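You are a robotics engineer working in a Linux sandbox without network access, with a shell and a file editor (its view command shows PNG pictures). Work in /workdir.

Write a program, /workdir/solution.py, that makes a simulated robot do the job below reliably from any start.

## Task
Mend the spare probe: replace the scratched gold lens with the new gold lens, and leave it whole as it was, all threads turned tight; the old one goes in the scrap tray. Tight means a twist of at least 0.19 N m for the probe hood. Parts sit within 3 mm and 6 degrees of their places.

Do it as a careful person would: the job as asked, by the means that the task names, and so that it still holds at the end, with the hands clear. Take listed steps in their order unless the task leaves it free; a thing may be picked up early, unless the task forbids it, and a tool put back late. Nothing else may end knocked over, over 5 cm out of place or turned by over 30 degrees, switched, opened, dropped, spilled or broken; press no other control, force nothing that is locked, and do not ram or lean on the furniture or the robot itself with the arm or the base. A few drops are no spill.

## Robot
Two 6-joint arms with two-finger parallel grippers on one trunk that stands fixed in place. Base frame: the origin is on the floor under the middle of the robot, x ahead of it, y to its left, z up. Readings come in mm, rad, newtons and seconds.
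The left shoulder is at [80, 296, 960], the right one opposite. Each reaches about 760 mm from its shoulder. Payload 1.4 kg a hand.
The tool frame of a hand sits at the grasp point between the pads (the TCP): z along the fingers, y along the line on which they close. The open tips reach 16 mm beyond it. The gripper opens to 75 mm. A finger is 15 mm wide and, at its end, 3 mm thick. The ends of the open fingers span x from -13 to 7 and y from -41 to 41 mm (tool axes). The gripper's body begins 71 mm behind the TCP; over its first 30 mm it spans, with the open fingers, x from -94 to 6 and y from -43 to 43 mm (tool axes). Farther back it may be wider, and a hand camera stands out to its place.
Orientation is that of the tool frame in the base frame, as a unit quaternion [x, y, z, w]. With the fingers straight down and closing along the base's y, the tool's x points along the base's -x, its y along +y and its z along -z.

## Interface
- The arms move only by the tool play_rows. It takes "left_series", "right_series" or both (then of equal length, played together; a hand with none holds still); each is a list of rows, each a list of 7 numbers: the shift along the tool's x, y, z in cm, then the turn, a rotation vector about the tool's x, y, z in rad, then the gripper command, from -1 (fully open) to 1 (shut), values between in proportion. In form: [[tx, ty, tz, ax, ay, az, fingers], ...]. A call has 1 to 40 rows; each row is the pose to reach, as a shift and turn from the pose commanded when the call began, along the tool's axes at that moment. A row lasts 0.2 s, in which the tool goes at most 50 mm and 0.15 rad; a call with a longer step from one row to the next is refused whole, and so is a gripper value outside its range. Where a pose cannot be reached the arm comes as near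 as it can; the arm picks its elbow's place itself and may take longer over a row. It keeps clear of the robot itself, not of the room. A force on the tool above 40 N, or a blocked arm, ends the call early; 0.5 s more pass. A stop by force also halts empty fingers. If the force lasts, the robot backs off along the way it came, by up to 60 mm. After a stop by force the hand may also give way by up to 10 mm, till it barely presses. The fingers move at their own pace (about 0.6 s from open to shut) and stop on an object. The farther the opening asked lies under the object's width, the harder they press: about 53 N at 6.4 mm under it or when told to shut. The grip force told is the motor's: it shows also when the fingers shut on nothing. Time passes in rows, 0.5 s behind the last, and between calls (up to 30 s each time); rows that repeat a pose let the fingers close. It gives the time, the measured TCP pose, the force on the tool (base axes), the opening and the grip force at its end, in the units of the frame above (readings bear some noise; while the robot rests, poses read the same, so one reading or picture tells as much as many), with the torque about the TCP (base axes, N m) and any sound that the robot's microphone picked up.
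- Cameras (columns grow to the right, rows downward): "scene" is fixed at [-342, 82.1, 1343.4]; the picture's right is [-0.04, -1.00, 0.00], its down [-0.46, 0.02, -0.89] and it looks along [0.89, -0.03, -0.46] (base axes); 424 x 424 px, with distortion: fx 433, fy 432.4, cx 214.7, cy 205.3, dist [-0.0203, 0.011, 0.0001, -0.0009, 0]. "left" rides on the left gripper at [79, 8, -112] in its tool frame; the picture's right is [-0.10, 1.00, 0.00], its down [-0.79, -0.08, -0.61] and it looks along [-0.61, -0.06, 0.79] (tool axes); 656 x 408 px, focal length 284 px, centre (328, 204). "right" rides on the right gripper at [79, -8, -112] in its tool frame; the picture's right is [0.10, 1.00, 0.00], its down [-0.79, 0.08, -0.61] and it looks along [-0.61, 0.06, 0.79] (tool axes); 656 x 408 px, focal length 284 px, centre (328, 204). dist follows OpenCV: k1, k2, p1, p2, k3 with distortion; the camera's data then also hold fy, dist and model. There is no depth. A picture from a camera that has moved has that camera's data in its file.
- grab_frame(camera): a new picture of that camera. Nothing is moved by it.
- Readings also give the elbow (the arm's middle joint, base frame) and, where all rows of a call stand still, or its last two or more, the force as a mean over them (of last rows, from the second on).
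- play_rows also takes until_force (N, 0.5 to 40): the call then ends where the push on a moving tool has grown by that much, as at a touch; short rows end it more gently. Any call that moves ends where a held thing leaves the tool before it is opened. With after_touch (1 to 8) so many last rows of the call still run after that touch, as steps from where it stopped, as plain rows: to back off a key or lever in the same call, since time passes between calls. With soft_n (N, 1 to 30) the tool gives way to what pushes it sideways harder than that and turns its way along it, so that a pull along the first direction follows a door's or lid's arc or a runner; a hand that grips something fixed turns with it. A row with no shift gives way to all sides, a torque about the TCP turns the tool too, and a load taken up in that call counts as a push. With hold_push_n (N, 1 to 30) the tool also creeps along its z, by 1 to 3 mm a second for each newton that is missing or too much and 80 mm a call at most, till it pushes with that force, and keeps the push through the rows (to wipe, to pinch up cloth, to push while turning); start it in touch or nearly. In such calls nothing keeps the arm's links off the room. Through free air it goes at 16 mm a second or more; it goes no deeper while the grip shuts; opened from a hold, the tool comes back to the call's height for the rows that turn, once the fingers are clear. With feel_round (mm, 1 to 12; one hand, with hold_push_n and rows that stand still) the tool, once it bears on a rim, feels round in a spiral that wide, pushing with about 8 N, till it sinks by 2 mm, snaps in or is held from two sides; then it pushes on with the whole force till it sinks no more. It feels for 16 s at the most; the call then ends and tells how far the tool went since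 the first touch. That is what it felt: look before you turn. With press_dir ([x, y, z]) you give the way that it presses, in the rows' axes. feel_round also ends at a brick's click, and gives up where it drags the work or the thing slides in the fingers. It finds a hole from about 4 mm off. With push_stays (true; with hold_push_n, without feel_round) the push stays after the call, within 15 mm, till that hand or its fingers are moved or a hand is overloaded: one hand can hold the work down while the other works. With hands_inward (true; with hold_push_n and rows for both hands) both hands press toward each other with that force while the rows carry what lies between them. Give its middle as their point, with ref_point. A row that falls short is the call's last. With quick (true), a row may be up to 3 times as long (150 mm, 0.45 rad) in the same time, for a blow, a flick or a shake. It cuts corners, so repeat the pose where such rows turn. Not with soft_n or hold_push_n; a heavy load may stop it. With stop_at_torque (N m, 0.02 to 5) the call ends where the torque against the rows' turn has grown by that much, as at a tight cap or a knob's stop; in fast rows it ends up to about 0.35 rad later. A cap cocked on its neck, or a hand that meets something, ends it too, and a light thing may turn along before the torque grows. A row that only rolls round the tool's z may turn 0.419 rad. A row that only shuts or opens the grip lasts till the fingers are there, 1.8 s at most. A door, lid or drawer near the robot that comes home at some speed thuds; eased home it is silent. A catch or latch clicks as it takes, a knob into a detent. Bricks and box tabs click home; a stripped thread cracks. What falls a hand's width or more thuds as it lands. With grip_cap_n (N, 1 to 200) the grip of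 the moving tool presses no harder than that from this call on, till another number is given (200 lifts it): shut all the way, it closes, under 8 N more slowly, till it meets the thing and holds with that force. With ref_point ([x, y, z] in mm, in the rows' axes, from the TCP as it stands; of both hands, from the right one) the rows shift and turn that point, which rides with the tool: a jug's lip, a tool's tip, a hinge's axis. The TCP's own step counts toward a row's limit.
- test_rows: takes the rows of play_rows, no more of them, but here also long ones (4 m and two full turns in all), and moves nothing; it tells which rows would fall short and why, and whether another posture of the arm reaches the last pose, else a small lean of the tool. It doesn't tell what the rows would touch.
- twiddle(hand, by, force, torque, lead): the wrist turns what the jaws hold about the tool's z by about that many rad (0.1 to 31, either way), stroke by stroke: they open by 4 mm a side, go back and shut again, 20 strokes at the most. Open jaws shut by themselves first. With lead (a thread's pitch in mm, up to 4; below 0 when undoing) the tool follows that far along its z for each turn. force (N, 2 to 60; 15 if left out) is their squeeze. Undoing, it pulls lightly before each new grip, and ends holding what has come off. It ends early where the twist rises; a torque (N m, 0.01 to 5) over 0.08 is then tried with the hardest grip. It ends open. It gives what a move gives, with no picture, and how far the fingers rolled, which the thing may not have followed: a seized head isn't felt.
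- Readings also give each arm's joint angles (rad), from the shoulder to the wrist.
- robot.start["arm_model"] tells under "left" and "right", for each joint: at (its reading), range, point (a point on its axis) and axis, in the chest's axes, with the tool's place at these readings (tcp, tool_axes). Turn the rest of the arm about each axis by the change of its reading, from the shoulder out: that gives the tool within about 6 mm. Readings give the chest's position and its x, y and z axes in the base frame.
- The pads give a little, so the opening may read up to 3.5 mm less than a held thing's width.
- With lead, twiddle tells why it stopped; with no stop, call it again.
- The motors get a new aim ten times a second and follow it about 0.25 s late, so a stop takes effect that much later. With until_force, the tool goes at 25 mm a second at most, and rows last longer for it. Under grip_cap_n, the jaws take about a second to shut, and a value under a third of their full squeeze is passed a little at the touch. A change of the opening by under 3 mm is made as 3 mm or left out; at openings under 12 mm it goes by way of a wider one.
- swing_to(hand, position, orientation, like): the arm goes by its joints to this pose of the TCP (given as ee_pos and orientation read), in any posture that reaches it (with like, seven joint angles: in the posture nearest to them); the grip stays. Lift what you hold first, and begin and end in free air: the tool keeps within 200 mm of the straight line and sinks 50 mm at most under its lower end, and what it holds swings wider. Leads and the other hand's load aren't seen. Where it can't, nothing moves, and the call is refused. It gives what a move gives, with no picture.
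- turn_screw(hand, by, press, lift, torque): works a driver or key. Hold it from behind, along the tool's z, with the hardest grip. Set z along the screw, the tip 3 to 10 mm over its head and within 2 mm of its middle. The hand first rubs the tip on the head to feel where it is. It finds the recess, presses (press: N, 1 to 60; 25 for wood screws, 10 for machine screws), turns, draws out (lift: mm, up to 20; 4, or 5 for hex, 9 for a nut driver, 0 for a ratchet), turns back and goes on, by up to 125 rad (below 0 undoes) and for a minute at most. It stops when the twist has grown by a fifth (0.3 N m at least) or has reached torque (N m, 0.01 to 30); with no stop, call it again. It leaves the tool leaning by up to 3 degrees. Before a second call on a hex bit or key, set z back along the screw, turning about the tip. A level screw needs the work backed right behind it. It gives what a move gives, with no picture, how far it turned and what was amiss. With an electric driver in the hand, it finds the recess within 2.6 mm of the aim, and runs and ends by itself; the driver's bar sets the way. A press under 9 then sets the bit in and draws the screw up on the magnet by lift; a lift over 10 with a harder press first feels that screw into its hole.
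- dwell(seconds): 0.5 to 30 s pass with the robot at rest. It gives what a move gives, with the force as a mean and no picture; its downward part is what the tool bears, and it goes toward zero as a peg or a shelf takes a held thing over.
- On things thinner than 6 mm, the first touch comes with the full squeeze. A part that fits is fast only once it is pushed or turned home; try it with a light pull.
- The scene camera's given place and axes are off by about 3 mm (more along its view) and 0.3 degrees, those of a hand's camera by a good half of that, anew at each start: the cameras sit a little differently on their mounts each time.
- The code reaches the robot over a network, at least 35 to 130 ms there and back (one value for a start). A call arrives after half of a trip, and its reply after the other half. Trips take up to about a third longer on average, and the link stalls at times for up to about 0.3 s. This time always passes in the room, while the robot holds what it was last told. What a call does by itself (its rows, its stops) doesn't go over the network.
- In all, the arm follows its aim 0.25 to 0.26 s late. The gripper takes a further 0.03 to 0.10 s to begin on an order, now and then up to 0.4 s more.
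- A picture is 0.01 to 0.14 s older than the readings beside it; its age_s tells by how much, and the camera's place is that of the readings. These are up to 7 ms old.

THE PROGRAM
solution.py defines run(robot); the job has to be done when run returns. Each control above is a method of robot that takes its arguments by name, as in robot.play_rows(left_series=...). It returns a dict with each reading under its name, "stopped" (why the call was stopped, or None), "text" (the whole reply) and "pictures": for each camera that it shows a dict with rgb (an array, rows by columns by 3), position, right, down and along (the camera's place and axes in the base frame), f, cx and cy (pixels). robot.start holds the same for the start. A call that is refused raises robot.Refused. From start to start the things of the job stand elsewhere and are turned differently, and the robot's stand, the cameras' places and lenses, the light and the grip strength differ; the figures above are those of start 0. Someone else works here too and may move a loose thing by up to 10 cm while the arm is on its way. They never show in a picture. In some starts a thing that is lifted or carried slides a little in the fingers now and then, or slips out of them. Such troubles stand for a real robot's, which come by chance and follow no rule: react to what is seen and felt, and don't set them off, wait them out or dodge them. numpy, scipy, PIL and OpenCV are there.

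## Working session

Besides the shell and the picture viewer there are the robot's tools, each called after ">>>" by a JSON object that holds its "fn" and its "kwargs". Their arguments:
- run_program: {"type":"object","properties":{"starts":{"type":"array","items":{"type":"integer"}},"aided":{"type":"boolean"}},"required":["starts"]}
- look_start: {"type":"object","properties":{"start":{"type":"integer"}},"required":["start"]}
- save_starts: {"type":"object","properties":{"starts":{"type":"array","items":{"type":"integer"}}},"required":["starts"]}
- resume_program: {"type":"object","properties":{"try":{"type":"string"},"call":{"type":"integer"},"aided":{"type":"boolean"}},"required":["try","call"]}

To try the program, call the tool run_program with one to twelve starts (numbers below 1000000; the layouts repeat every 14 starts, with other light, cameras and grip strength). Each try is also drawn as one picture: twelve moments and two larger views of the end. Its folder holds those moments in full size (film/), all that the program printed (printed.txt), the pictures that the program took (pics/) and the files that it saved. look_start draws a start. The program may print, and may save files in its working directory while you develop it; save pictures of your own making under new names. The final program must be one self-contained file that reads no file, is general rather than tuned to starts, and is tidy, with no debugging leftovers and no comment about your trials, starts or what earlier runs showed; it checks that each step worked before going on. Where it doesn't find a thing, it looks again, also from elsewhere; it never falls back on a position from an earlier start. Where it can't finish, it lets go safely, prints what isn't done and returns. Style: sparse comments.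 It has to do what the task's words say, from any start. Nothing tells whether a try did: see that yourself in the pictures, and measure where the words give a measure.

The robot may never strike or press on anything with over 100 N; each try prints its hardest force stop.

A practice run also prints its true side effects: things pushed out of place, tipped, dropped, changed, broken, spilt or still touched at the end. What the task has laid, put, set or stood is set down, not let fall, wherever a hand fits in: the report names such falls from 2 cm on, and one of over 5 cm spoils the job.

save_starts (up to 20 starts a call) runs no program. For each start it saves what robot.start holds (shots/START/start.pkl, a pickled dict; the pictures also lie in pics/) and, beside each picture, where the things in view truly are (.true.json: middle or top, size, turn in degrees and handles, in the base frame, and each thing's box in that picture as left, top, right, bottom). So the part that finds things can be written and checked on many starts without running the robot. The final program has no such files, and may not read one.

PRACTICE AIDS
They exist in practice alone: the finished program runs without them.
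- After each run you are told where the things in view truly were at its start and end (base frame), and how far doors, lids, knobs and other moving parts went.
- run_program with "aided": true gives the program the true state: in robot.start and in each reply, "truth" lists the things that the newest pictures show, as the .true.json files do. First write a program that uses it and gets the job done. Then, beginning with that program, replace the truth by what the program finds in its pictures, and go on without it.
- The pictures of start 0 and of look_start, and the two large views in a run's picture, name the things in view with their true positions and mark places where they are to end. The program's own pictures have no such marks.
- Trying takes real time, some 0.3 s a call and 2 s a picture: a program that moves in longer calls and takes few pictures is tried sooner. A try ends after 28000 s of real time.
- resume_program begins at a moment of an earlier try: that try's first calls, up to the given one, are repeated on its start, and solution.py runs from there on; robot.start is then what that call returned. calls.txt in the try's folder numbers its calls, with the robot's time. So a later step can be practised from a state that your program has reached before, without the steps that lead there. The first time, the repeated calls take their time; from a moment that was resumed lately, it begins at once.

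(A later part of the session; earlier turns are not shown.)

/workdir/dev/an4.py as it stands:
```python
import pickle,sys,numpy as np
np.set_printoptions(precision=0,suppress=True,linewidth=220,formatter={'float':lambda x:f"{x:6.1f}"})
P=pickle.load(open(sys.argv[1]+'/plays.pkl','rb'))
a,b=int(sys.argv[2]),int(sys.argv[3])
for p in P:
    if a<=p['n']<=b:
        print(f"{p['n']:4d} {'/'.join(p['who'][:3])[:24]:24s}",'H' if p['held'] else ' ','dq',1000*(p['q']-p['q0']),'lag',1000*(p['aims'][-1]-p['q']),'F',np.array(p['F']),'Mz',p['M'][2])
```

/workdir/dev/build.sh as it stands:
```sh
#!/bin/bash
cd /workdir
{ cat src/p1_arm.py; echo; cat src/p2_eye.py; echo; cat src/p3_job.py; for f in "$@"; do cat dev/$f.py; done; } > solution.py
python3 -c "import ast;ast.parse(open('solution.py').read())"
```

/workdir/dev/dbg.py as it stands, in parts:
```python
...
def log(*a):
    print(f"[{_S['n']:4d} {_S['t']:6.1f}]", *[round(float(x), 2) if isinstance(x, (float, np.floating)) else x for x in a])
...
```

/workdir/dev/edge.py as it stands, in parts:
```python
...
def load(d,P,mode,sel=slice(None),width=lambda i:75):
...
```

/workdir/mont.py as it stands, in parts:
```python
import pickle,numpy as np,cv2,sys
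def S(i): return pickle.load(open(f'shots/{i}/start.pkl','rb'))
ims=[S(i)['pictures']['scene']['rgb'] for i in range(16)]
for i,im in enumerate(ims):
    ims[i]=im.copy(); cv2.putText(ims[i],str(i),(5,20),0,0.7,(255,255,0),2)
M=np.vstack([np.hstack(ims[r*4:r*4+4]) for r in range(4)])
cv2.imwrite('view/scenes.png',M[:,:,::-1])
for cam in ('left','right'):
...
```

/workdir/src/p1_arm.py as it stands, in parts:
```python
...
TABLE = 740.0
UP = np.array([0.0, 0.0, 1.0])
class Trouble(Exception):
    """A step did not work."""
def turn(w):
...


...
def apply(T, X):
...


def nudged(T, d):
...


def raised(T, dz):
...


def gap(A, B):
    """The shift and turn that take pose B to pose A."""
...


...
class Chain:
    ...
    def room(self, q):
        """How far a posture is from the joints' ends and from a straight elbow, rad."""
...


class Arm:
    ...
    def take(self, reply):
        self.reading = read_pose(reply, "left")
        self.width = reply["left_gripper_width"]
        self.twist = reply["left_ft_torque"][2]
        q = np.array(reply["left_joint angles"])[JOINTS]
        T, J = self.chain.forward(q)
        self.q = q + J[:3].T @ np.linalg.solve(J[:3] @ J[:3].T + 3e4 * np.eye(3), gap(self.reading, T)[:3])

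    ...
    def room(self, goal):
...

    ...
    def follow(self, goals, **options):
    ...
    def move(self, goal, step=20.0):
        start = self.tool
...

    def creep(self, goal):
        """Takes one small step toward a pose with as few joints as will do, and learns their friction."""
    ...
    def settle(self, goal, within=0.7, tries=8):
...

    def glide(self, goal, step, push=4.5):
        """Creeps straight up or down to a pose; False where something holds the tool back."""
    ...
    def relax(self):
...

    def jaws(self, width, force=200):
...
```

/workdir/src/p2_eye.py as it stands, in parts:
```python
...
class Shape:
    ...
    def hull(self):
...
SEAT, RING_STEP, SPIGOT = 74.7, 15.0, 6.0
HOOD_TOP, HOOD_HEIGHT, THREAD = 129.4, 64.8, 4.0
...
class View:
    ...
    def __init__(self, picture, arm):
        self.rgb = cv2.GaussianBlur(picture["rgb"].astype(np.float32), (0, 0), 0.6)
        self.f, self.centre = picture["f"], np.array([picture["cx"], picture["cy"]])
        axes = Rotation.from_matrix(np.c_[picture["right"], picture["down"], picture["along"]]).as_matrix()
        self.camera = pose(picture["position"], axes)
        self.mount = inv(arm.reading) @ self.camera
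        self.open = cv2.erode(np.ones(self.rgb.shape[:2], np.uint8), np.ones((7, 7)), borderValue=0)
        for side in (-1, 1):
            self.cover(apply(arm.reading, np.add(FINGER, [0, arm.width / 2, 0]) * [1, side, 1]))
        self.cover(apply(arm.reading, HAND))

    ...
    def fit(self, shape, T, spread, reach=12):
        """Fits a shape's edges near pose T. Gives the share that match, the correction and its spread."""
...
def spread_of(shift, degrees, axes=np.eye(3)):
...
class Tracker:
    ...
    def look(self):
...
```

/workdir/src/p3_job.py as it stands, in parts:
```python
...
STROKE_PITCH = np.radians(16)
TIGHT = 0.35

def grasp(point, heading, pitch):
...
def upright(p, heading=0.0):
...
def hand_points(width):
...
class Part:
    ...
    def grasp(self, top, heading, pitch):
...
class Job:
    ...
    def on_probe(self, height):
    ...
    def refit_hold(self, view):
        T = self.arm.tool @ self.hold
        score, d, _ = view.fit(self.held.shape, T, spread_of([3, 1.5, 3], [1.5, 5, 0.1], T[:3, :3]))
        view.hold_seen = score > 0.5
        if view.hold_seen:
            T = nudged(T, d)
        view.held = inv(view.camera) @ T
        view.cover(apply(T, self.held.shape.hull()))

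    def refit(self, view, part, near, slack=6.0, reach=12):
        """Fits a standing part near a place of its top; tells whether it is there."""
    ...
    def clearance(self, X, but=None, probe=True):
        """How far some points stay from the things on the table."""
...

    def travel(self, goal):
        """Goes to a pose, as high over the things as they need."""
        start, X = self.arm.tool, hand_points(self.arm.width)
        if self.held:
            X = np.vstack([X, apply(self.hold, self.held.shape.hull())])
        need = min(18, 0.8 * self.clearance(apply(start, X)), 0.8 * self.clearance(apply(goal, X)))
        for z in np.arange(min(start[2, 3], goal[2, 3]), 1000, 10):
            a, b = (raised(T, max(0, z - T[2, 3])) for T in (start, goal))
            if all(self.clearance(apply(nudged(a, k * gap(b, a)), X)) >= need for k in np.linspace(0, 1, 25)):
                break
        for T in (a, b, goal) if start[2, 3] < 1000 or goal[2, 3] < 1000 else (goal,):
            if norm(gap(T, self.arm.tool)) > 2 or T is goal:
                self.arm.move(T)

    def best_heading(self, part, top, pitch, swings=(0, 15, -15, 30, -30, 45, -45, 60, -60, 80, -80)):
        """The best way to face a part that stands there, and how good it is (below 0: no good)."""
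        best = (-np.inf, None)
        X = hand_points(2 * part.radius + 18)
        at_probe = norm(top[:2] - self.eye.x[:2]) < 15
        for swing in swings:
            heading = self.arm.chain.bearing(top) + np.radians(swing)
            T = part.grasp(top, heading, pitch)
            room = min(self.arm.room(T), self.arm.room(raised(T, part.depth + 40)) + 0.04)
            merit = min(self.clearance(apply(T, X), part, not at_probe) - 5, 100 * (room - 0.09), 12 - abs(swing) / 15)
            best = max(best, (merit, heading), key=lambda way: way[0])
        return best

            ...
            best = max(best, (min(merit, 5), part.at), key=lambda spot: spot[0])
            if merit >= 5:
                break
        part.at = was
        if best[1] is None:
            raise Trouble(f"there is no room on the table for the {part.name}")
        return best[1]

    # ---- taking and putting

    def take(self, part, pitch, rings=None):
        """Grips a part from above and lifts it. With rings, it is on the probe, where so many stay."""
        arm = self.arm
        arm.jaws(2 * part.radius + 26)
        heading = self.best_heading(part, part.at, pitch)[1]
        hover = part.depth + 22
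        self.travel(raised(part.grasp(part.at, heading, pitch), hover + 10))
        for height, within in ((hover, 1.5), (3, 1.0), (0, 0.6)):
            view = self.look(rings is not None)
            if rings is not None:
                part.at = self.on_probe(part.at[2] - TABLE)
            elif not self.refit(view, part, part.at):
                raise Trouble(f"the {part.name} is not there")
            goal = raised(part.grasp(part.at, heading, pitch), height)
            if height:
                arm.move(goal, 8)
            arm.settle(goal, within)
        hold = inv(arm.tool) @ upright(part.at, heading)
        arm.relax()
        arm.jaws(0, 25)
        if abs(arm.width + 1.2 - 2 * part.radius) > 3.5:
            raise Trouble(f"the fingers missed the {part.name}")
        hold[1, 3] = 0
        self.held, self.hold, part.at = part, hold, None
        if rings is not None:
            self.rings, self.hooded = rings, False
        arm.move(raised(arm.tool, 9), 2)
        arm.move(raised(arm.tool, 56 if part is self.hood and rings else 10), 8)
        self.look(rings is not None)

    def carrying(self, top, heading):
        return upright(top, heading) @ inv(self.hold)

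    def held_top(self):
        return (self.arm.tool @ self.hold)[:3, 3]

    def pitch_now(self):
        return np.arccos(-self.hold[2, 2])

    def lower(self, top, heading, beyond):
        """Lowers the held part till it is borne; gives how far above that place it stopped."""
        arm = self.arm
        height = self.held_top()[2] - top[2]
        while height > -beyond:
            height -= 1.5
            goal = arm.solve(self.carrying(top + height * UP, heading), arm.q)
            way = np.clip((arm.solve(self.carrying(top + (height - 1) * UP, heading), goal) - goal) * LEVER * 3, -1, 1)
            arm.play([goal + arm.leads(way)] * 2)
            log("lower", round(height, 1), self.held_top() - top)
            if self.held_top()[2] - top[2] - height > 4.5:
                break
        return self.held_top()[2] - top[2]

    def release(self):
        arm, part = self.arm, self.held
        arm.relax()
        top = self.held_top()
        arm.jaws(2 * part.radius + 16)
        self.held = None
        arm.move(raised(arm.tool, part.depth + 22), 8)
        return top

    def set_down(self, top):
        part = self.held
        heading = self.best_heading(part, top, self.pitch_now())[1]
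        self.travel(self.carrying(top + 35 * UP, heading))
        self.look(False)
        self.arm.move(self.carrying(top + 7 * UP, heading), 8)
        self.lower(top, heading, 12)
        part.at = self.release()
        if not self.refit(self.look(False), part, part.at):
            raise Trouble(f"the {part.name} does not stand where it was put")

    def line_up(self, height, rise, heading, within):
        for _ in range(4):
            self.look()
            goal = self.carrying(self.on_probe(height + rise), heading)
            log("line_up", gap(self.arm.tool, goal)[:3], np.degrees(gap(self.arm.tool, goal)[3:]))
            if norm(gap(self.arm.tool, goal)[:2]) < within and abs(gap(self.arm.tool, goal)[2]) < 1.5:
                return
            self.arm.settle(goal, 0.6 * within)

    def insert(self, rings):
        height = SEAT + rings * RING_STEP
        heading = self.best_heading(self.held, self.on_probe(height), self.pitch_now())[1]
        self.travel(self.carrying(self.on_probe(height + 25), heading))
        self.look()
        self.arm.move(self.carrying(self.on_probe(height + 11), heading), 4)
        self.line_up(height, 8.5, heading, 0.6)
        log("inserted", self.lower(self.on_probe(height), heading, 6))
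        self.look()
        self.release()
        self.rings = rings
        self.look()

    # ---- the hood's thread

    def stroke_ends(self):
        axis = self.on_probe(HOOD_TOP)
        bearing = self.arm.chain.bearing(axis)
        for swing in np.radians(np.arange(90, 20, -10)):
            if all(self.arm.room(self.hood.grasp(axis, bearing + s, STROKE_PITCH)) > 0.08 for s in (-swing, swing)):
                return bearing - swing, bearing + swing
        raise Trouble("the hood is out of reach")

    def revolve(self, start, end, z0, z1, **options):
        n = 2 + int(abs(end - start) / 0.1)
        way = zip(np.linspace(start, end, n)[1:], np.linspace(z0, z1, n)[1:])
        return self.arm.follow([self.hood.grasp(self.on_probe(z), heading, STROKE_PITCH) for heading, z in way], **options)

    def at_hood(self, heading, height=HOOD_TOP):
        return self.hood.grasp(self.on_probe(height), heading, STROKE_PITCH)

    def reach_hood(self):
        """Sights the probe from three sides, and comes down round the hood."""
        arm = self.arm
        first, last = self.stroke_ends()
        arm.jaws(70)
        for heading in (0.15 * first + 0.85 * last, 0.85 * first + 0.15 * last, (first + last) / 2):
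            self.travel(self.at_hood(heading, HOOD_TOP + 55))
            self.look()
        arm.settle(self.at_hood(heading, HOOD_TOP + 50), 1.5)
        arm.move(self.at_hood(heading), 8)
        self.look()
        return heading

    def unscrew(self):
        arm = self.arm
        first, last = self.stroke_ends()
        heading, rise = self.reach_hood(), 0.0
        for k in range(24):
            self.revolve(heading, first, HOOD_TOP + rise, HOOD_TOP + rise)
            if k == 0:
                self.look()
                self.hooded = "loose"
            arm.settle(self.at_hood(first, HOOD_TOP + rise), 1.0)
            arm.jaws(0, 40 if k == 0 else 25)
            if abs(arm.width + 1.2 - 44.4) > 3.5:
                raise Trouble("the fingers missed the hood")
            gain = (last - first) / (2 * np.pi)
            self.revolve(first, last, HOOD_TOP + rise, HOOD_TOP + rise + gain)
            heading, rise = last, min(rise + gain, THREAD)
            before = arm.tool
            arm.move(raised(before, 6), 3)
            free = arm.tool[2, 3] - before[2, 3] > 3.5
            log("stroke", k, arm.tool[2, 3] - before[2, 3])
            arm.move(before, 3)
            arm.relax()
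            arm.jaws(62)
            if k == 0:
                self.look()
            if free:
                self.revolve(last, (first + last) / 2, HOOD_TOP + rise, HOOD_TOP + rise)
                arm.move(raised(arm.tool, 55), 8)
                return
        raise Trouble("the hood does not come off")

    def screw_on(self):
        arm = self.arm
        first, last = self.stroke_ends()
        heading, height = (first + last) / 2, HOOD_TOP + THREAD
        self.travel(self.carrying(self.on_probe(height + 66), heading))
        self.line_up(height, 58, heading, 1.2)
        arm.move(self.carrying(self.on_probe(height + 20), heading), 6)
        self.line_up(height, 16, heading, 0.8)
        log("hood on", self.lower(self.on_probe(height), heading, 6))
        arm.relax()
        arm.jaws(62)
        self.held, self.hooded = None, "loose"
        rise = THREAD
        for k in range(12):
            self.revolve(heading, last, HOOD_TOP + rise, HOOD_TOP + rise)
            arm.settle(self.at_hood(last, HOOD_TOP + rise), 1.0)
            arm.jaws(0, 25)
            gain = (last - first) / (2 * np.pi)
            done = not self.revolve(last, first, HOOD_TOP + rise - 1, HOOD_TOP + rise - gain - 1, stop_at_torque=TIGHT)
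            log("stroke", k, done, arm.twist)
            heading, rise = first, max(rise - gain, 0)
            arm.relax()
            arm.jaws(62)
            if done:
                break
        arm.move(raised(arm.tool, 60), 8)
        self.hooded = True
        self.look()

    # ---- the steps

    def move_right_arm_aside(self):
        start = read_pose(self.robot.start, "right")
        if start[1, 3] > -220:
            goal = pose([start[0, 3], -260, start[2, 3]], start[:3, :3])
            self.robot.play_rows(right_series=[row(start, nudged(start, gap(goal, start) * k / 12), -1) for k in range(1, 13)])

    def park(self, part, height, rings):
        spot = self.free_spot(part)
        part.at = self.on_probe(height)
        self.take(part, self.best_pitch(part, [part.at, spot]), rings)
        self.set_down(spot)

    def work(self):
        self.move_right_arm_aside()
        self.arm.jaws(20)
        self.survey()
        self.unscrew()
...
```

```bash
cd /workdir && for s in 3 13; do grep -v "^  *T gold\|^  *T red" runs/013_start$s/printed.txt | sed 's/np.float64(\([^)]*\))/\1/g' | awk '/turn head/{for(i=1;i<=NF;i++){if($i=="head")h=$(i+1); if($i=="Mtool")m=$(i+1); if($i=="w")w=$(i+1)}; printf "%s:%s(%s) ",h,m,w; next} /T probe/{print "\n" $0}'; echo; done
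```

```text
        T probe hood: [442.0, 159.0, 837.0] z[805.0, 869.0] tilt 0 yaw -45.0 
0.0:0.01(42.4) 0.01:0.08(42.4) 0.03:0.25(42.4) 0.04:0.3(42.2) 0.05:0.4(42.2) 0.07:0.34(42.2) 0.09:0.35(42.2) 0.11:0.37(42.2) 0.13:0.33(42.2) 0.15:0.4(42.2) 0.17:0.36(42.2) 0.2:0.32(42.2) 0.21:0.29(42.2) 0.23:0.3(42.2) 0.25:0.3(42.2) 0.28:0.32(42.2) 0.3:0.17(42.2) 0.32:0.22(42.2) 0.34:0.25(42.2) 0.37:0.22(42.2) 0.39:0.15(42.2) 0.41:0.18(42.2) 0.41:0.1(42.2) 0.4:-0.01(42.2) 0.41:-0.13(42.2) 0.39:-0.26(42.2) 0.38:-0.23(42.2) 0.35:-0.3(42.2) 0.33:-0.22(42.2) 0.31:-0.29(42.2) 0.29:-0.29(42.2) 0.28:-0.36(42.2) 0.26:-0.27(42.2) 0.24:-0.34(42.2) 0.23:-0.39(42.2) 0.2:-0.42(42.2) 0.19:-0.37(42.2) 0.16:-0.47(42.2) 0.16:-0.39(42.2) 0.12:-0.37(42.2) 0.11:-0.37(42.2) 0.09:-0.43(42.2) 0.07:-0.4(42.2) 0.04:-0.44(42.2) 0.04:-0.45(42.2) 0.03:-0.63(42.2) 0.04:-0.74(42.2) 0.02:-0.9(42.2) 0.01:-0.85(42.4) -0.03:-0.82(42.6) -0.06:-0.63(42.9) -0.09:-0.68(43.0) -0.11:-0.59(43.1) -0.13:-0.63(43.2) -0.15:-0.63(43.3) -0.17:-0.63(43.3) -0.17:-0.73(43.3) -0.24:-0.34(43.5) -0.26:-0.37(43.3) -0.28:-0.29(43.3) -0.31:-0.23(43.2) -0.34:-0.23(43.1) -0.36:-0.18(43.0) -0.4:-0.07(42.8) -0.42:-0.07(42.5) -0.43:-0.18(42.4) -0.44:-0.19(42.4) -0.46:-0.28(42.4) -0.46:-0.35(42.2) -0.47:-0.52(42.2) -0.48:-0.56(42.2) -0.49:-0.7(42.2) -0.5:-0.76(42.2) -0.51:-0.8(42.4) -0.54:-0.71(42.6) -0.56:-0.74(42.7) -0.59:-0.63(42.9) -0.62:-0.63(43.0) -0.64:-0.57(43.1) -0.67:-0.6(43.2) -0.68:-0.5(43.3) -0.69:-0.66(43.3) -0.69:-0.75(43.3) -0.77:-0.33(43.3) -0.79:-0.31(43.3) -0.83:-0.28(43.2) -0.84:-0.2(43.1) -0.87:-0.19(43.0) -0.89:-0.14(42.9) -0.93:-0.08(42.7) -0.94:-0.06(42.5) -0.96:-0.12(42.4) -0.97:-0.16(42.4) -0.98:-0.24(42.4) -0.99:-0.36(42.2) -1.0:-0.45(42.2) -1.0:-0.53(42.2) 

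        T probe hood: [513.0, 89.0, 837.0] z[805.0, 869.0] tilt 0 yaw -45.0 
0.0:0.09(43.0) 0.01:0.14(43.0) 0.03:0.12(42.9) 0.06:0.04(42.8) 0.08:0.02(42.4) 0.1:0.09(42.4) 0.11:0.15(42.3) 0.11:0.24(42.1) 0.13:0.35(42.1) 0.15:0.35(42.1) 0.17:0.34(42.1) 0.19:0.4(42.1) 0.21:0.32(42.1) 0.23:0.3(42.1) 0.25:0.35(42.1) 0.28:0.27(42.1) 0.29:0.25(42.1) 0.31:0.31(42.1) 0.33:0.26(42.1) 0.36:0.24(42.1) 0.38:0.24(42.1) 0.4:0.27(42.1) 0.4:0.23(42.1) 0.4:0.07(42.1) 0.4:-0.06(42.1) 0.39:-0.17(42.1) 0.38:-0.22(42.1) 0.36:-0.34(42.1) 0.34:-0.28(42.1) 0.32:-0.36(42.1) 0.31:-0.32(42.1) 0.29:-0.41(42.1) 0.27:-0.38(42.1) 0.25:-0.38(42.1) 0.23:-0.31(42.1) 0.21:-0.38(42.1) 0.19:-0.38(42.1) 0.17:-0.39(42.1) 0.15:-0.41(42.1) 0.13:-0.44(42.1) 0.12:-0.41(42.1) 0.11:-0.58(42.1) 0.11:-0.72(42.1) 0.09:-0.8(42.3) 0.07:-0.76(42.4) 0.06:-0.79(42.4) 0.04:-0.78(42.8) -0.0:-0.72(42.9) -0.01:-0.64(43.0) -0.05:-0.64(43.2) -0.06:-0.61(43.4) -0.09:-0.58(43.4) -0.09:-0.66(43.4) -0.15:-0.38(43.4) -0.17:-0.37(43.4) -0.2:-0.34(43.2) -0.23:-0.26(43.0) -0.26:-0.2(43.0) -0.27:-0.18(42.9) -0.32:-0.05(42.8) -0.33:-0.07(42.6) -0.36:-0.07(42.4) -0.37:-0.03(42.3) -0.38:-0.26(42.1) -0.38:-0.33(42.1) -0.39:-0.43(42.1) -0.4:-0.53(42.1) -0.41:-0.67(42.1) -0.41:-0.77(42.1) -0.42:-0.84(42.1) -0.46:-0.74(42.4) -0.47:-0.76(42.6) -0.5:-0.71(42.8) -0.54:-0.67(42.9) -0.55:-0.58(43.0) -0.59:-0.53(43.2) -0.61:-0.49(43.2) -0.64:-0.45(43.4) -0.66:-0.41(43.4) -0.69:-0.36(43.4) -0.71:-0.33(43.2) -0.73:-0.31(43.2) -0.76:-0.28(43.0) -0.79:-0.22(43.0) -0.8:-0.15(42.9) -0.84:-0.05(42.8) -0.86:-0.07(42.4) -0.89:-0.08(42.1) -0.89:-0.19(42.1) -0.9:-0.37(42.1) -0.91:-0.36(42.1) -0.92:-0.56(42.1) -0.92:-0.58(42.1) -0.94:-0.67(42.0) -0.95:-0.76(42.1) -0.96:-0.85(42.1) -0.96:-0.89(42.1) 
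```

```bash
cd /workdir
python3 - <<'EOF'
s=open('src/p3_job.py').read()
a=s.index("    def travel(self"); b=s.index("    def best_heading(self")
s=s[:a]+'''    def travel(self, goal):
        """Goes up, across and down to a pose, as high over the things as they need."""
        arm, X = self.arm, hand_points(self.arm.width)
        if self.held:
            X = np.vstack([X, apply(self.hold, self.held.shape.hull())])
        start = arm.tool
        for z in np.arange(min(start[2, 3], goal[2, 3]), 1030, 5):
            a, b = (raised(T, max(0, z - T[2, 3])) for T in (start, goal))
            if all(self.clearance(apply(nudged(a, k * gap(b, a)), X)) > 16 for k in np.linspace(0, 1, 25)):
                break
        if z > start[2, 3] + 2:
            arm.move(a, 10)
            arm.settle(a, 3)
        arm.move(b)
        if z > goal[2, 3] + 2:
            arm.move(goal, 10)

'''+s[b:]
a=s.index("    # ---- taking and putting")
s=s[:a]+'''    # ---- taking and putting

    def take(self, part, pitch, rings=None):
        """Grips a part from above and lifts it. With rings, it is on the probe, where so many stay."""
        arm, nested = self.arm, rings is not None
        arm.jaws(2 * part.radius + 26)
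        heading = self.best_heading(part, part.at, pitch)[1]

        def aim(height):
            view = self.look(nested)
            if nested:
                part.at = self.on_probe(part.at[2] - TABLE)
            elif not self.refit(view, part, part.at):
                raise Trouble(f"the {part.name} is not there")
            return raised(part.grasp(part.at, heading, pitch), height)

        self.travel(raised(part.grasp(part.at, heading, pitch), part.depth + 32))
        arm.settle(aim(part.depth + 26), 2)
        arm.move(raised(part.grasp(part.at, heading, pitch), 10), 8)
        arm.glide(aim(0.5), 4)
        arm.settle(aim(0), 0.6)
        hold = inv(arm.tool) @ upright(part.at, heading)
        arm.relax()
        arm.jaws(0, 25)
        if abs(arm.width + 1.2 - 2 * part.radius) > 3.5:
            raise Trouble(f"the fingers missed the {part.name}")
        hold[1, 3] = 0
        self.held, self.hold, part.at = part, hold, None
        start = arm.tool
        if nested:
            if not arm.glide(raised(start, 9), 3, 7):
                raise Trouble(f"the {part.name} does not come off")
            if part is self.hood:
                arm.glide(raised(start, 66), 7, 12)
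            self.rings, self.hooded = rings, False
        if not nested or part is not self.hood:
            arm.move(raised(start, 25), 6)
        self.look(nested)

    def carrying(self, top, heading):
        return upright(top, heading) @ inv(self.hold)

    def held_top(self):
        return (self.arm.tool @ self.hold)[:3, 3]

    def pitch_now(self):
        return np.arccos(-self.hold[2, 2])

    def release(self):
        arm, part = self.arm, self.held
        arm.relax()
        top = self.held_top()
        arm.jaws(2 * part.radius + 16)
        self.held = None
        arm.move(raised(arm.tool, part.depth + 24), 8)
        return top

    def set_down(self, top):
        part = self.held
        heading = self.best_heading(part, top, self.pitch_now())[1]
        self.travel(self.carrying(top + 35 * UP, heading))
        self.look(False)
        self.arm.move(self.carrying(top + 14 * UP, heading), 8)
        self.arm.glide(self.carrying(top - 12 * UP, heading), 3)
        part.at = self.release()
        if not self.refit(self.look(False), part, part.at):
            raise Trouble(f"the {part.name} does not stand where it was put")

    def line_up(self, height, heading, within):
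        """Brings the held part's top to that height on the probe's axis, by sight."""
        for _ in range(4):
            self.look()
            goal = self.carrying(self.on_probe(height), heading)
            miss = gap(goal, self.arm.tool)
            log("line_up", -miss[:3], np.degrees(-miss[3:]))
            if miss[2] < -3:
                self.arm.glide(goal, 3 if miss[2] > -15 else 6)
            elif norm(miss[:2]) < within and miss[2] < 1.2:
                return
            self.arm.settle(goal, 0.7 * within)

    def seat(self, height, heading):
        """Lowers the held part into its place on the probe, feeling round for it if need be."""
        arm, lead = self.arm, self.arm.lead.copy()

        def above():
            return self.held_top()[2] - TABLE - height

        arm.glide(self.carrying(self.on_probe(height - 4), heading), 2)
        for k in range(24):
            log("seat", k, self.held_top() - self.on_probe(height))
            if above() < 1.8:
                break
            aside = 0.65 * np.sqrt(k + 1) * turn(UP * 2.4 * k)[0]
            was = above()
            for _ in range(2):
                arm.creep(self.carrying(self.on_probe(height + above() - 0.4) + aside, heading))
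            if above() < min(was - 0.5, 4):
                arm.glide(self.carrying(np.r_[self.held_top()[:2], TABLE + height - 4], heading), 2)
        arm.lead = lead
        return above() < 1.8

    def insert(self, rings):
        part, height = self.held, SEAT + rings * RING_STEP
        heading = self.best_heading(part, self.on_probe(height), self.pitch_now())[1]
        self.travel(self.carrying(self.on_probe(height + 24), heading))
        self.line_up(height + 8, heading, 0.6)
        log("inserted", self.seat(height, heading))
        self.look()
        self.release()
        self.rings = rings
        self.look()

    # ---- the hood's thread

    def stroke_ends(self):
        axis = self.on_probe(HOOD_TOP)
        bearing = self.arm.chain.bearing(axis)
        for swing in np.radians(np.arange(90, 20, -10)):
            if all(self.arm.room(self.hood.grasp(axis, bearing + s, STROKE_PITCH)) > 0.08 for s in (-swing, swing)):
                return bearing - swing, bearing + swing
        raise Trouble("the hood is out of reach")

    def at_hood(self, heading, rise):
        return self.hood.grasp(self.on_probe(HOOD_TOP + rise), heading, STROKE_PITCH)

    def revolve(self, start, end, rise):
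        self.arm.follow([self.at_hood(heading, rise) for heading in np.linspace(start, end, 2 + int(abs(end - start) / 0.1))[1:]])

    def grip_hood(self, heading, rise):
        self.arm.settle(self.at_hood(heading, rise), 1.2, 4)
        self.arm.relax()
        self.arm.jaws(0, 35)
        if abs(self.arm.width + 1.2 - 44.4) > 3.5:
            raise Trouble("the fingers missed the hood")

    def leave_hood(self):
        self.arm.relax()
        self.arm.jaws(64)

    def reach_hood(self):
        """Sights the probe from three sides, and comes down round the hood."""
        arm = self.arm
        first, last = self.stroke_ends()
        arm.jaws(70)
        for heading in (0.15 * first + 0.85 * last, 0.85 * first + 0.15 * last, (first + last) / 2):
            self.travel(self.at_hood(heading, 62))
            self.look()
        arm.settle(self.at_hood(heading, 52), 2)
        arm.move(self.at_hood(heading, 2), 8)
        self.look()
        return heading

    def unscrew(self):
        first, last = self.stroke_ends()
        heading, turns = self.reach_hood(), 0.0
        while turns < THREAD + 0.4:
            self.revolve(heading, first, min(turns, THREAD))
            if not turns:
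                self.look()
            self.grip_hood(first, min(turns, THREAD))
            turns += (last - first) / (2 * np.pi)
            self.revolve(first, last, min(turns, THREAD))
            self.leave_hood()
            heading, self.hooded = last, "loose"
            if turns < 0.6:
                self.look()
        self.revolve(last, (first + last) / 2, THREAD)
        self.arm.move(raised(self.arm.tool, 58), 8)

    def screw_on(self):
        arm = self.arm
        first, last = self.stroke_ends()
        heading, height = (first + last) / 2, HOOD_TOP + THREAD
        self.travel(self.carrying(self.on_probe(height + 68), heading))
        self.line_up(height + 59, heading, 1.2)
        self.line_up(height + 14, heading, 0.8)
        log("hood on", self.seat(height, heading))
        self.leave_hood()
        self.held, self.hooded = None, "loose"
        turns = 0.0
        while turns < THREAD + 1.6 and arm.twist < TIGHT:
            self.revolve(heading, last, max(THREAD - turns, 0))
            self.grip_hood(last, max(THREAD - turns, 0))
            heading = last
            while heading > first + 0.01 and arm.twist < TIGHT:
                step = min(heading - first, 0.025 if arm.twist > 0.27 else 0.2 if turns > THREAD - 0.4 else 0.8)
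                turns += step / (2 * np.pi)
                self.revolve(heading, heading - step, max(THREAD - turns, 0) - 0.7)
                heading -= step
                log("screw", turns, heading, arm.twist, arm.width)
            if arm.twist < TIGHT:
                self.leave_hood()
        self.leave_hood()
        arm.move(raised(arm.tool, 60), 8)
        self.hooded = True
        self.look()

'''+s[s.index("    # ---- the steps"):]
s=s.replace("TIGHT = 0.35","TIGHT = 0.52")
s=s.replace('''        T = self.arm.tool @ self.hold
        score, d, _ = view.fit(self.held.shape, T, spread_of([3, 1.5, 3], [1.5, 5, 0.1], T[:3, :3]))
''','''        T, clear = self.arm.tool @ self.hold, view.open
        view.open = view.frame
        score, d, _ = view.fit(self.held.shape, T, spread_of([3, 1.5, 3], [1.5, 5, 0.1], T[:3, :3]))
        view.open = clear
''')
open('src/p3_job.py','w').write(s)
s=open('src/p2_eye.py').read()
s=s.replace('''        self.open = cv2.erode(np.ones(self.rgb.shape[:2], np.uint8), np.ones((7, 7)), borderValue=0)
''','''        self.frame = cv2.erode(np.ones(self.rgb.shape[:2], np.uint8), np.ones((7, 7)), borderValue=0)
        self.open = self.frame.copy()
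''')
open('src/p2_eye.py','w').write(s)
s=open('src/p1_arm.py').read()
s=s.replace('''        self.twist = reply["left_ft_torque"][2]
''','''        self.twist = -np.dot(reply["left_ft_torque"], self.reading[:3, 2])
''')
open('src/p1_arm.py','w').write(s)
EOF
dev/build.sh dbg
```

```text
(no output)
```

>>> {"fn": "run_program", "kwargs": {"starts": [0,1,2,13], "aided": true}}

```text
start 0: the program ran to its end; ended at 1000 s after 543 calls; force stops 0; side effects: none; picture: runs/014_start0/film.png
truly, at the start (base frame, mm): gold lens middle [500.0, -53.0, 750.0], turned 78.0 degrees; red stop ring middle [442.0, 159.0, 849.0], turned -45.0 degrees; probe hood middle [442.0, 159.0, 837.0], turned -45.0 degrees; scrap tray top [450.0, 34.0, 743.0], turned -38.0 degrees; leaflet middle [553.0, 325.0, 873.0], turned -47.0 degrees; scrap tray middle [450.0, 34.0, 752.0], turned -38.0 degrees
truly, at the end (base frame, mm): red stop ring middle [442.0, 158.0, 849.0], turned -45.0 degrees; probe hood middle [442.0, 159.0, 837.0], turned 133.0 degrees; scratched gold lens middle [448.0, 41.0, 754.0], turned 24.0 degrees; scrap tray top [450.0, 34.0, 743.0], turned -38.0 degrees; scrap tray middle [450.0, 34.0, 752.0], turned -38.0 degrees; leaflet middle [553.0, 325.0, 873.0], turned -47.0 degrees
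2] 1.67
[ 413  724.8] glide [ 0.7  0.1 10.2] 3.02
[ 414  726.5] glide [ 0.6 -0.7  9.7] 3.83
[ 415  728.1] glide [-0.6  0.4  7.4] 2.75
[ 416  729.8] glide [0.1 0.2 5.5] 2.2
[ 417  731.4] glide [-0.1  0.1  3. ] 1.01
[ 418  733.0] glide [-0.4  0.4  3.7] 3.03
[ 419  734.7] glide [-0.2 -0.2  3.1] 3.72
[ 420  736.3] glide [-0.4 -0.4  3.2] 5.06
[ 420  736.3] seat 0 [-0.2 -0.3 -0.9]
[ 420  736.3] hood on True
[ 430  754.7] screw 0.13 0.43 0.18 43.2
[ 431  757.6] screw 0.25 -0.37 0.11 43.2
[ 432  760.4] screw 0.38 -1.17 0.08 43.2
[ 433  763.0] screw 0.5 -1.91 0.05 43.2
[ 443  784.6] screw 0.63 0.43 0.01 43.2
[ 444  787.5] screw 0.75 -0.37 0.11 43.2
[ 445  790.4] screw 0.88 -1.17 -0.03 43.2
[ 446  793.0] screw 1.0 -1.91 0.05 43.2
[ 456  814.7] screw 1.13 0.43 0.01 43.2
[ 457  817.5] screw 1.25 -0.37 0.1 43.2
[ 458  820.4] screw 1.38 -1.17 0.02 43.2
[ 459  823.0] screw 1.5 -1.91 0.02 43.2
[ 469  844.6] screw 1.63 0.43 0.13 43.2
[ 470  847.5] screw 1.75 -0.37 0.11 43.2
[ 471  850.3] screw 1.88 -1.17 0.0 43.2
[ 472  853.0] screw 2.0 -1.91 -0.05 43.2
[ 480  871.3] screw 2.13 0.43 0.15 43.2
[ 481  874.1] screw 2.25 -0.37 0.13 43.2
[ 482  877.0] screw 2.38 -1.17 0.05 43.2
[ 483  879.6] screw 2.5 -1.91 0.02 43.2
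[ 490  896.3] screw 2.63 0.43 0.1 42.9
[ 491  899.2] screw 2.75 -0.37 0.03 42.9
[ 492  902.2] screw 2.88 -1.17 0.05 42.9
[ 493  904.9] screw 3.0 -1.91 0.0 42.9
[ 501  923.4] screw 3.13 0.43 0.15 42.6
[ 502  926.2] screw 3.25 -0.37 0.11 42.6
[ 503  929.1] screw 3.38 -1.17 0.06 42.6
[ 504  931.7] screw 3.5 -1.91 0.1 42.6
[ 514  953.5] screw 3.63 0.43 0.1 42.2
[ 515  955.1] screw 3.66 0.23 0.1 42.2
[ 516  956.8] screw 3.69 0.03 0.06 42.2
[ 517  958.4] screw 3.72 -0.17 0.13 42.2
[ 518  960.1] screw 3.75 -0.37 0.1 42.2
[ 519  961.5] screw 3.79 -0.57 0.07 42.2
[ 520  962.9] screw 3.82 -0.77 0.03 42.2
[ 521  964.4] screw 3.85 -0.97 0.04 42.2
[ 522  965.8] screw 3.88 -1.17 0.13 42.2
[ 523  967.2] screw 3.91 -1.37 0.11 42.2
[ 524  968.7] screw 3.95 -1.57 0.11 42.2
[ 525  970.1] screw 3.98 -1.77 0.24 42.2
[ 526  971.5] screw 4.0 -1.91 0.11 42.2
[ 534  988.5] screw 4.03 1.03 0.38 42.2
[ 535  989.7] screw 4.04 1.01 0.4 42.2
[ 536  991.0] screw 4.04 0.98 0.52 42.2
[ 537  992.2] screw 4.04 0.96 0.34 42.2
[ 538  993.4] screw 4.05 0.93 0.41 42.2
[ 539  994.7] screw 4.05 0.91 0.63 42.2
[ 543  999.6] look 56 ['0.90'] probe [451.9 162.2] off [ -8.5   2.   -8.1 -24.5  -3.8 -34.4] 
        T probe hood: [442.0, 159.0, 837.0] z[805.0, 869.0] tilt 0 yaw 133.0
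[ 543  999.6] end cpu 11.15

start 1: the program ran to its end; ended at 982 s after 527 calls; force stops 0; side effects: none; picture: runs/014_start1/film.png
truly, at the start (base frame, mm): gold lens middle [518.0, -39.0, 750.0], turned 105.0 degrees; probe hood middle [513.0, 159.0, 837.0], turned -45.0 degrees; optical flat case middle [272.0, 385.0, 749.0], turned -47.0 degrees; scrap tray middle [654.0, 88.0, 752.0], turned -45.0 degrees
truly, at the end (base frame, mm): red stop ring middle [513.0, 159.0, 849.0], turned -45.0 degrees; probe hood middle [513.0, 159.0, 837.0], turned 119.0 degrees; scratched gold lens middle [653.0, 85.0, 754.0], turned -17.0 degrees; scrap tray top [654.0, 88.0, 743.0], turned -45.0 degrees; scrap tray middle [654.0, 88.0, 752.0], turned -45.0 degrees; leaflet middle [710.0, 318.0, 873.0], turned -35.0 degrees; optical flat case middle [272.0, 385.0, 749.0], turned -47.0 degrees
obe hood: [512.0, 159.0, 855.0] z[823.0, 888.0] tilt 1 yaw 119.0
[ 420  744.3] line_up [-0.4  0.6 -0.2] [0.6 0.3 0. ]
[ 421  746.1] glide [ 1.3 -0.3 15.9] 0.0
[ 422  747.8] glide [ 0.8  0.4 13.6] 0.0
[ 423  749.4] glide [-0.2  0.7  9.7] 0.0
[ 424  751.0] glide [-0.7 -0.3  5.2] 0.0
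[ 425  752.7] glide [-0.4  0.1  3.4] 0.0
[ 426  754.3] glide [-0.4 -0.   3.2] 1.14
[ 427  755.9] glide [-0.4 -0.3  3.1] 2.32
[ 428  757.5] glide [-0.3 -0.1  3. ] 3.55
[ 429  759.2] glide [-0.4 -0.4  2.8] 4.67
[ 429  759.2] seat 0 [-0.2 -0.6 -1.2]
[ 429  759.2] hood on True
[ 435  771.1] screw 0.13 0.48 0.2 42.2
[ 436  774.0] screw 0.25 -0.32 0.08 42.2
[ 437  776.8] screw 0.38 -1.12 0.01 42.2
[ 438  779.5] screw 0.5 -1.86 -0.07 42.2
[ 445  796.0] screw 0.63 0.48 0.16 42.2
[ 446  798.9] screw 0.75 -0.32 0.11 42.2
[ 447  801.7] screw 0.88 -1.12 0.12 42.2
[ 448  804.4] screw 1.0 -1.86 -0.09 42.2
[ 455  821.0] screw 1.13 0.48 0.17 42.2
[ 456  824.0] screw 1.25 -0.32 0.1 42.2
[ 457  826.9] screw 1.38 -1.12 0.03 42.2
[ 458  829.5] screw 1.5 -1.86 0.12 42.2
[ 465  846.2] screw 1.63 0.48 0.11 42.2
[ 466  849.0] screw 1.75 -0.32 0.1 42.2
[ 467  851.8] screw 1.88 -1.12 0.01 42.2
[ 468  854.5] screw 2.0 -1.86 0.03 42.2
[ 474  869.5] screw 2.13 0.48 0.16 42.2
[ 475  872.3] screw 2.25 -0.32 0.13 42.2
[ 476  875.1] screw 2.38 -1.12 0.09 42.2
[ 477  877.7] screw 2.5 -1.86 -0.07 42.2
[ 483  892.8] screw 2.63 0.48 0.12 42.2
[ 484  895.6] screw 2.75 -0.32 0.07 42.2
[ 485  898.5] screw 2.88 -1.12 0.14 42.2
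[ 486  901.1] screw 3.0 -1.86 -0.1 42.2
[ 494  919.8] screw 3.13 0.48 0.22 42.2
[ 495  922.7] screw 3.25 -0.32 0.09 42.2
[ 496  925.5] screw 3.38 -1.12 0.01 42.2
[ 497  928.2] screw 3.5 -1.86 0.03 42.2
[ 504  944.8] screw 3.63 0.48 0.19 42.2
[ 505  946.4] screw 3.66 0.28 0.18 42.2
[ 506  948.0] screw 3.69 0.08 0.16 42.2
[ 507  949.6] screw 3.72 -0.12 0.11 42.2
[ 508  951.3] screw 3.75 -0.32 0.08 42.2
[ 509  952.7] screw 3.79 -0.52 0.12 42.2
[ 510  954.1] screw 3.82 -0.72 0.09 42.2
[ 511  955.5] screw 3.85 -0.92 0.09 42.2
[ 512  956.9] screw 3.88 -1.12 0.02 42.2
[ 513  958.4] screw 3.91 -1.32 -0.06 42.2
[ 514  959.8] screw 3.95 -1.52 -0.01 42.2
[ 515  961.2] screw 3.98 -1.72 0.33 42.2
[ 516  962.5] screw 3.98 -1.74 0.1 42.2
[ 517  963.9] screw 4.0 -1.86 0.32 42.2
[ 523  977.5] screw 4.03 1.08 0.68 43.0
[ 527  982.3] look 58 ['0.86'] probe [521.8 165. ] off [  2.3 -11.6   7.8 -34.2  45.5  44. ] 
        T probe hood: [513.0, 159.0, 837.0] z[805.0, 869.0] tilt 0 yaw 119.0
[ 527  982.3] end cpu 26.34

start 2: the program ran to its end; ended at 19 s after 13 calls; force stops 0; side effects: none; picture: runs/014_start2/film.png
truly, at the start (base frame, mm): gold lens middle [598.0, 104.0, 750.0], turned -25.0 degrees; red stop ring middle [513.0, 230.0, 849.0], turned -45.0 degrees; probe hood middle [513.0, 230.0, 837.0], turned -45.0 degrees; scrap tray top [458.0, 127.0, 743.0], turned 12.0 degrees; optical flat case middle [272.0, 456.0, 749.0], turned -47.0 degrees; scrap tray middle [458.0, 127.0, 752.0], turned 12.0 degrees; leaflet middle [629.0, 441.0, 873.0], turned -45.0 degrees
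truly, at the end (base frame, mm): gold lens middle [598.0, 104.0, 750.0], turned -25.0 degrees; red stop ring middle [513.0, 230.0, 849.0], turned -45.0 degrees; probe hood middle [513.0, 230.0, 837.0], turned -45.0 degrees; scrap tray top [458.0, 127.0, 743.0], turned 12.0 degrees; leaflet middle [629.0, 441.0, 873.0], turned -45.0 degrees; scrap tray middle [458.0, 127.0, 752.0], turned 12.0 degrees
[   1    1.2] >> survey
[   3    3.2] look 1 [] probe [0. 0.] off [  0. -40.  50. -45.   0.   0.] 
        T probe hood: [513.0, 230.0, 837.0] z[805.0, 869.0] tilt 0 yaw -45.0 
        T gold lens: [598.0, 104.0, 750.0] z[740.0, 761.0] tilt 0 yaw -25.0
[   3    3.2] tray False None
[   3    3.2] refit new lens False 0.54 [859.4 715.  761. ] None
[   5    6.2] look 2 ['0.00'] probe [698.3 610.2] off [   8.4 -154.8  -32.7  384.2  -30.7  -34.7] 
        T red stop ring: [513.0, 230.0, 849.0] z[839.0, 860.0] tilt 0 yaw -45.0
[   5    6.2] tray False None
[   5    6.2] refit new lens True 0.59 [539.  110.1 761. ] [535.5 109.6 761.3]
[   7    8.6] look 3 ['0.00'] probe [698.3 610.2] off [   8.4 -154.8  -32.7  384.2  -30.7  -34.7]
[   7    8.6] tray False None
[   9   11.4] look 4 ['0.00'] probe [698.3 610.2] off [   8.4 -154.8  -32.7  384.2  -30.7  -34.7]
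[   9   11.4] tray False None
[  11   14.9] look 5 ['0.00'] probe [698.3 610.2] off [   8.4 -154.8  -32.7  384.2  -30.7  -34.7]
[  11   14.9] tray False None
[  13   19.3] look 6 ['0.21'] probe [698.3 610.2] off [   8.4 -154.8  -32.7  384.2  -30.7  -34.7]
[  13   19.3] tray False None
Not done: the probe, the tray or the new lens was not found
[  13   19.3] end cpu 1.09

start 13: the program ran to its end; ended at 422 s after 203 calls; force stops 0; side effects: none; picture: runs/014_start13/film.png
truly, at the start (base frame, mm): gold lens middle [468.0, 166.0, 750.0], turned -168.0 degrees; probe hood middle [513.0, 89.0, 837.0], turned -45.0 degrees; scrap tray top [634.0, -20.0, 743.0], turned -91.0 degrees; sphere case middle [201.0, 244.0, 752.0], turned -47.0 degrees; optical flat case middle [272.0, 315.0, 749.0], turned -47.0 degrees; leaflet middle [611.0, 332.0, 873.0], turned -57.0 degrees
truly, at the end (base frame, mm): gold lens middle [468.0, 166.0, 750.0], turned -168.0 degrees; blue lens middle [427.0, -27.0, 750.0], turned -62.0 degrees; red stop ring middle [427.0, -27.0, 765.0], turned -62.0 degrees; probe hood middle [381.0, 67.0, 772.0], turned 128.0 degrees; scratched gold lens middle [512.0, 89.0, 819.0], turned -45.0 degrees; scrap tray middle [634.0, -20.0, 752.0], turned -91.0 degrees; leaflet middle [611.0, 332.0, 873.0], turned -57.0 degrees; optical flat case middle [272.0, 315.0, 749.0], turned -47.0 degrees
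truly, parts that move: brown mailer right lid wing turns from 90 (shut) to 0 (open) degrees: 0 at the start, 0 to 0 on the way, 0 at the end
  8.4] 0.01
[ 154  346.8] glide [-2.6  1.9  1.9] 0.0
[ 155  348.4] glide [0.8 0.3 1.9] 1.22
[ 156  350.1] glide [ 0.  -0.5  0. ] 0.6
[ 157  350.1] look 20 ['0.83'] probe [507.   83.2] off [ -0.8 -11.5  19.3   2.8 -12.6  42.3]
[ 165  363.2] glide [ 0.3  0.4 -7.9] 0.84
[ 166  364.9] glide [ 0.6 -0.7 -1.5] 0.0
[ 167  366.5] glide [ 1.2  1.  -1.5] 0.99
[ 168  368.1] glide [-1.6  1.7 -1.4] 1.89
[ 169  369.7] glide [-1.3  0.9 -0.2] 1.57
[ 171  371.6] look 21 ['0.66', '0.75'] probe [507.1  83.3] off [ -0.6 -11.8  16.7   6.7 -12.3  42.4] held [  0.1  -0.1 144.1] lean [-0.3  0.4] hold [-6.6  0.  -7.9] 
        T red stop ring: [513.0, 88.0, 873.0] z[862.0, 884.0] tilt 0 yaw -45.0 
        T blue lens: [513.0, 88.0, 858.0] z[847.0, 869.0] tilt 0 yaw -45.0 
        T scratched gold lens: [512.0, 89.0, 819.0] z[809.0, 830.0] tilt 0 yaw -45.0
[ 171  371.6] >> set_down [420. -32. 776.]
[ 174  377.2] look 22 ['0.77'] probe [507.1  83.3] off [  3.5 -11.6  17.1   5.6 -12.1  42.6] held [ -88.7 -117.5   70.2] lean [0.  0.3] hold [-6.5 -0.  -7.9] 
        T red stop ring: [425.0, -30.0, 798.0] z[787.0, 809.0] tilt 0 yaw -62.0 
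        T blue lens: [425.0, -30.0, 783.0] z[772.0, 794.0] tilt 0 yaw -62.0
[ 176  380.8] glide [ 1.2 -1.7 23.1] 0.0
[ 177  382.5] glide [ 0.8 -1.2 22.1] 0.94
[ 178  384.1] glide [-0.5 -0.1 18.9] 0.0
[ 179  385.7] glide [-0.4  0.6 16.5] 0.0
[ 180  387.4] glide [-0.7 -1.1 14.3] 0.0
[ 181  389.0] glide [-0.5 -0.7 13.9] 1.48
[ 182  390.6] glide [-0.4 -0.7 13.8] 3.36
[ 183  392.2] glide [ 0.  -0.7 13.5] 5.06
[ 183  392.2] >> release
[ 187  396.7] look 23 [] probe [507.1  83.3] off [  3.5 -11.6  17.1   5.6 -11.7  42.8] 
        T red stop ring: [427.0, -27.0, 765.0] z[755.0, 776.0] tilt 0 yaw -62.0 
        T blue lens: [427.0, -27.0, 750.0] z[740.0, 761.0] tilt 0 yaw -62.0
[ 187  396.7] refit stop ring and blue lens True 0.86 [419.7 -33.8 778.8] [420.4 -34.5 778.5]
[ 187  396.7] pitch scratched lens 44.0
[ 187  396.7] >> take scratched lens 0.77 0
[ 191  404.5] look 24 ['0.67'] probe [507.1  83.7] off [  4.5 -12.   18.3   7.7  -9.5  37.2]
[ 194  408.2] look 25 ['0.67'] probe [506.9  83.2] off [  0.3 -11.   16.5   5.7 -10.2  38.5]
[ 195  410.1] glide [-2.4  2.4  1.8] 0.0
[ 196  411.7] glide [0.9 0.3 2.1] 1.48
[ 197  413.3] glide [ 0.3 -0.   1.1] 1.84
[ 198  414.9] glide [-0.3  1.2 -0.1] 1.43
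[ 199  414.9] look 26 ['0.66'] probe [506.9  83. ] off [  2.7  -7.9  15.7   5.5 -11.7  38.2]
Not done: the fingers missed the scratched lens
[ 203  421.5] end cpu 18.77
```

```bash
cd /workdir && python3 dev/an4.py runs/014_start13 188 203; python3 - <<'EOF'
import pickle
P=pickle.load(open('/workdir/runs/014_start13/plays.pkl','rb')); print([p['width'] for p in P[-4:]])
EOF
python3 dev/mont.py runs/014_start2/v0003.jpg runs/014_start13/v0191.jpg runs/014_start13/v0199.jpg runs/014_start13/map.png runs/014_start13/film/11* runs/014_start1/map.png -c 3 -s 0.5 -g 1
```

```text
 188 jaws/take/g                dq [   0.0    0.3   -2.4    1.4   -0.0   -0.0] lag [   0.1  -36.7  -24.2   19.3    5.0    0.5] F [   1.7   -0.8   -1.6] Mz 0.01
 189 follow/move/travel         dq [  -1.5  -54.3 -108.4  152.7   -0.2   -1.0] lag [   1.1  -38.8  -24.2   20.5    3.3    1.4] F [   0.1   -1.2   -1.2] Mz 0.0
 190 follow/move/travel         dq [-298.0 -372.6  759.4 -866.5    9.0    1.0] lag [  -2.6  -34.7   16.5  -23.6  -13.8    7.1] F [   3.6   -1.2   -0.4] Mz 0.02
 192 creep/settle/take          dq [   1.1   18.3    1.5  -18.2   -9.0    0.0] lag [  -1.4   27.5   -3.8  -10.8  -16.1    0.5] F [  -1.7   -0.1    1.4] Mz 0.1
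 193 follow/move/take           dq [   5.5   40.1   35.7  -65.5    4.2    2.0] lag [   3.1   27.4   15.1  -22.9    8.1    6.0] F [   0.8    0.6    2.0] Mz -0.03
 195 creep/glide/take           dq [  -1.0   13.9    0.0   -2.0   -3.7   -0.1] lag [   0.6   24.3   -2.3  -22.8  -18.0    0.6] F [  -1.8    0.9    1.4] Mz 0.0
 196 creep/glide/take           dq [  -0.8    5.6   -0.0  -22.1   -5.4   -1.9] lag [   0.5   26.5   -2.3  -18.2  -17.8   -7.7] F [  -1.0    0.3    0.9] Mz 0.03
 197 creep/glide/take           dq [  -0.5    1.9    0.3    0.2   -4.8   -0.0] lag [   0.2   28.1   -2.6   -4.0  -16.1   -8.5] F [  -1.4    0.7    1.5] Mz 0.08
 198 creep/glide/take           dq [  -1.6   -1.9   11.8  -14.1    0.9    2.0] lag [   1.3   -5.4   12.5  -17.9   -0.0   -2.1] F [   2.3   -1.5   -0.6] Mz 0.01
 200 creep/settle/take          dq [  -0.9   -0.1    0.4   -1.7    4.3   -2.1] lag [   0.5   -7.2   -4.4  -20.1   14.9   -9.2] F [   1.2   -0.9   -1.1] Mz -0.04
 201 creep/settle/take          dq [   1.2   -0.1   -0.3   -4.2   -4.4    0.1] lag [  -1.5   -7.3   -3.7  -19.0  -15.9  -10.6] F [   1.0   -0.2   -0.3] Mz 0.01
 202 relax/take/g               dq [  -1.0    0.2   -0.3   -0.2    0.3   -0.1] lag [   0.7   -7.5   -3.7   -4.0   -0.8   -1.0] F [  -0.1    0.0   -0.1] Mz 0.0
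 203 jaws/take/g                dq [  -0.8   -0.1   -0.1   -0.0    1.6    0.1] lag [   1.5   -7.4   -3.6   -3.9   -2.4   -1.1] F [   0.9    0.0   -0.1] Mz -0.02
[56.2, 56.2, 56.2, 32.5]
```

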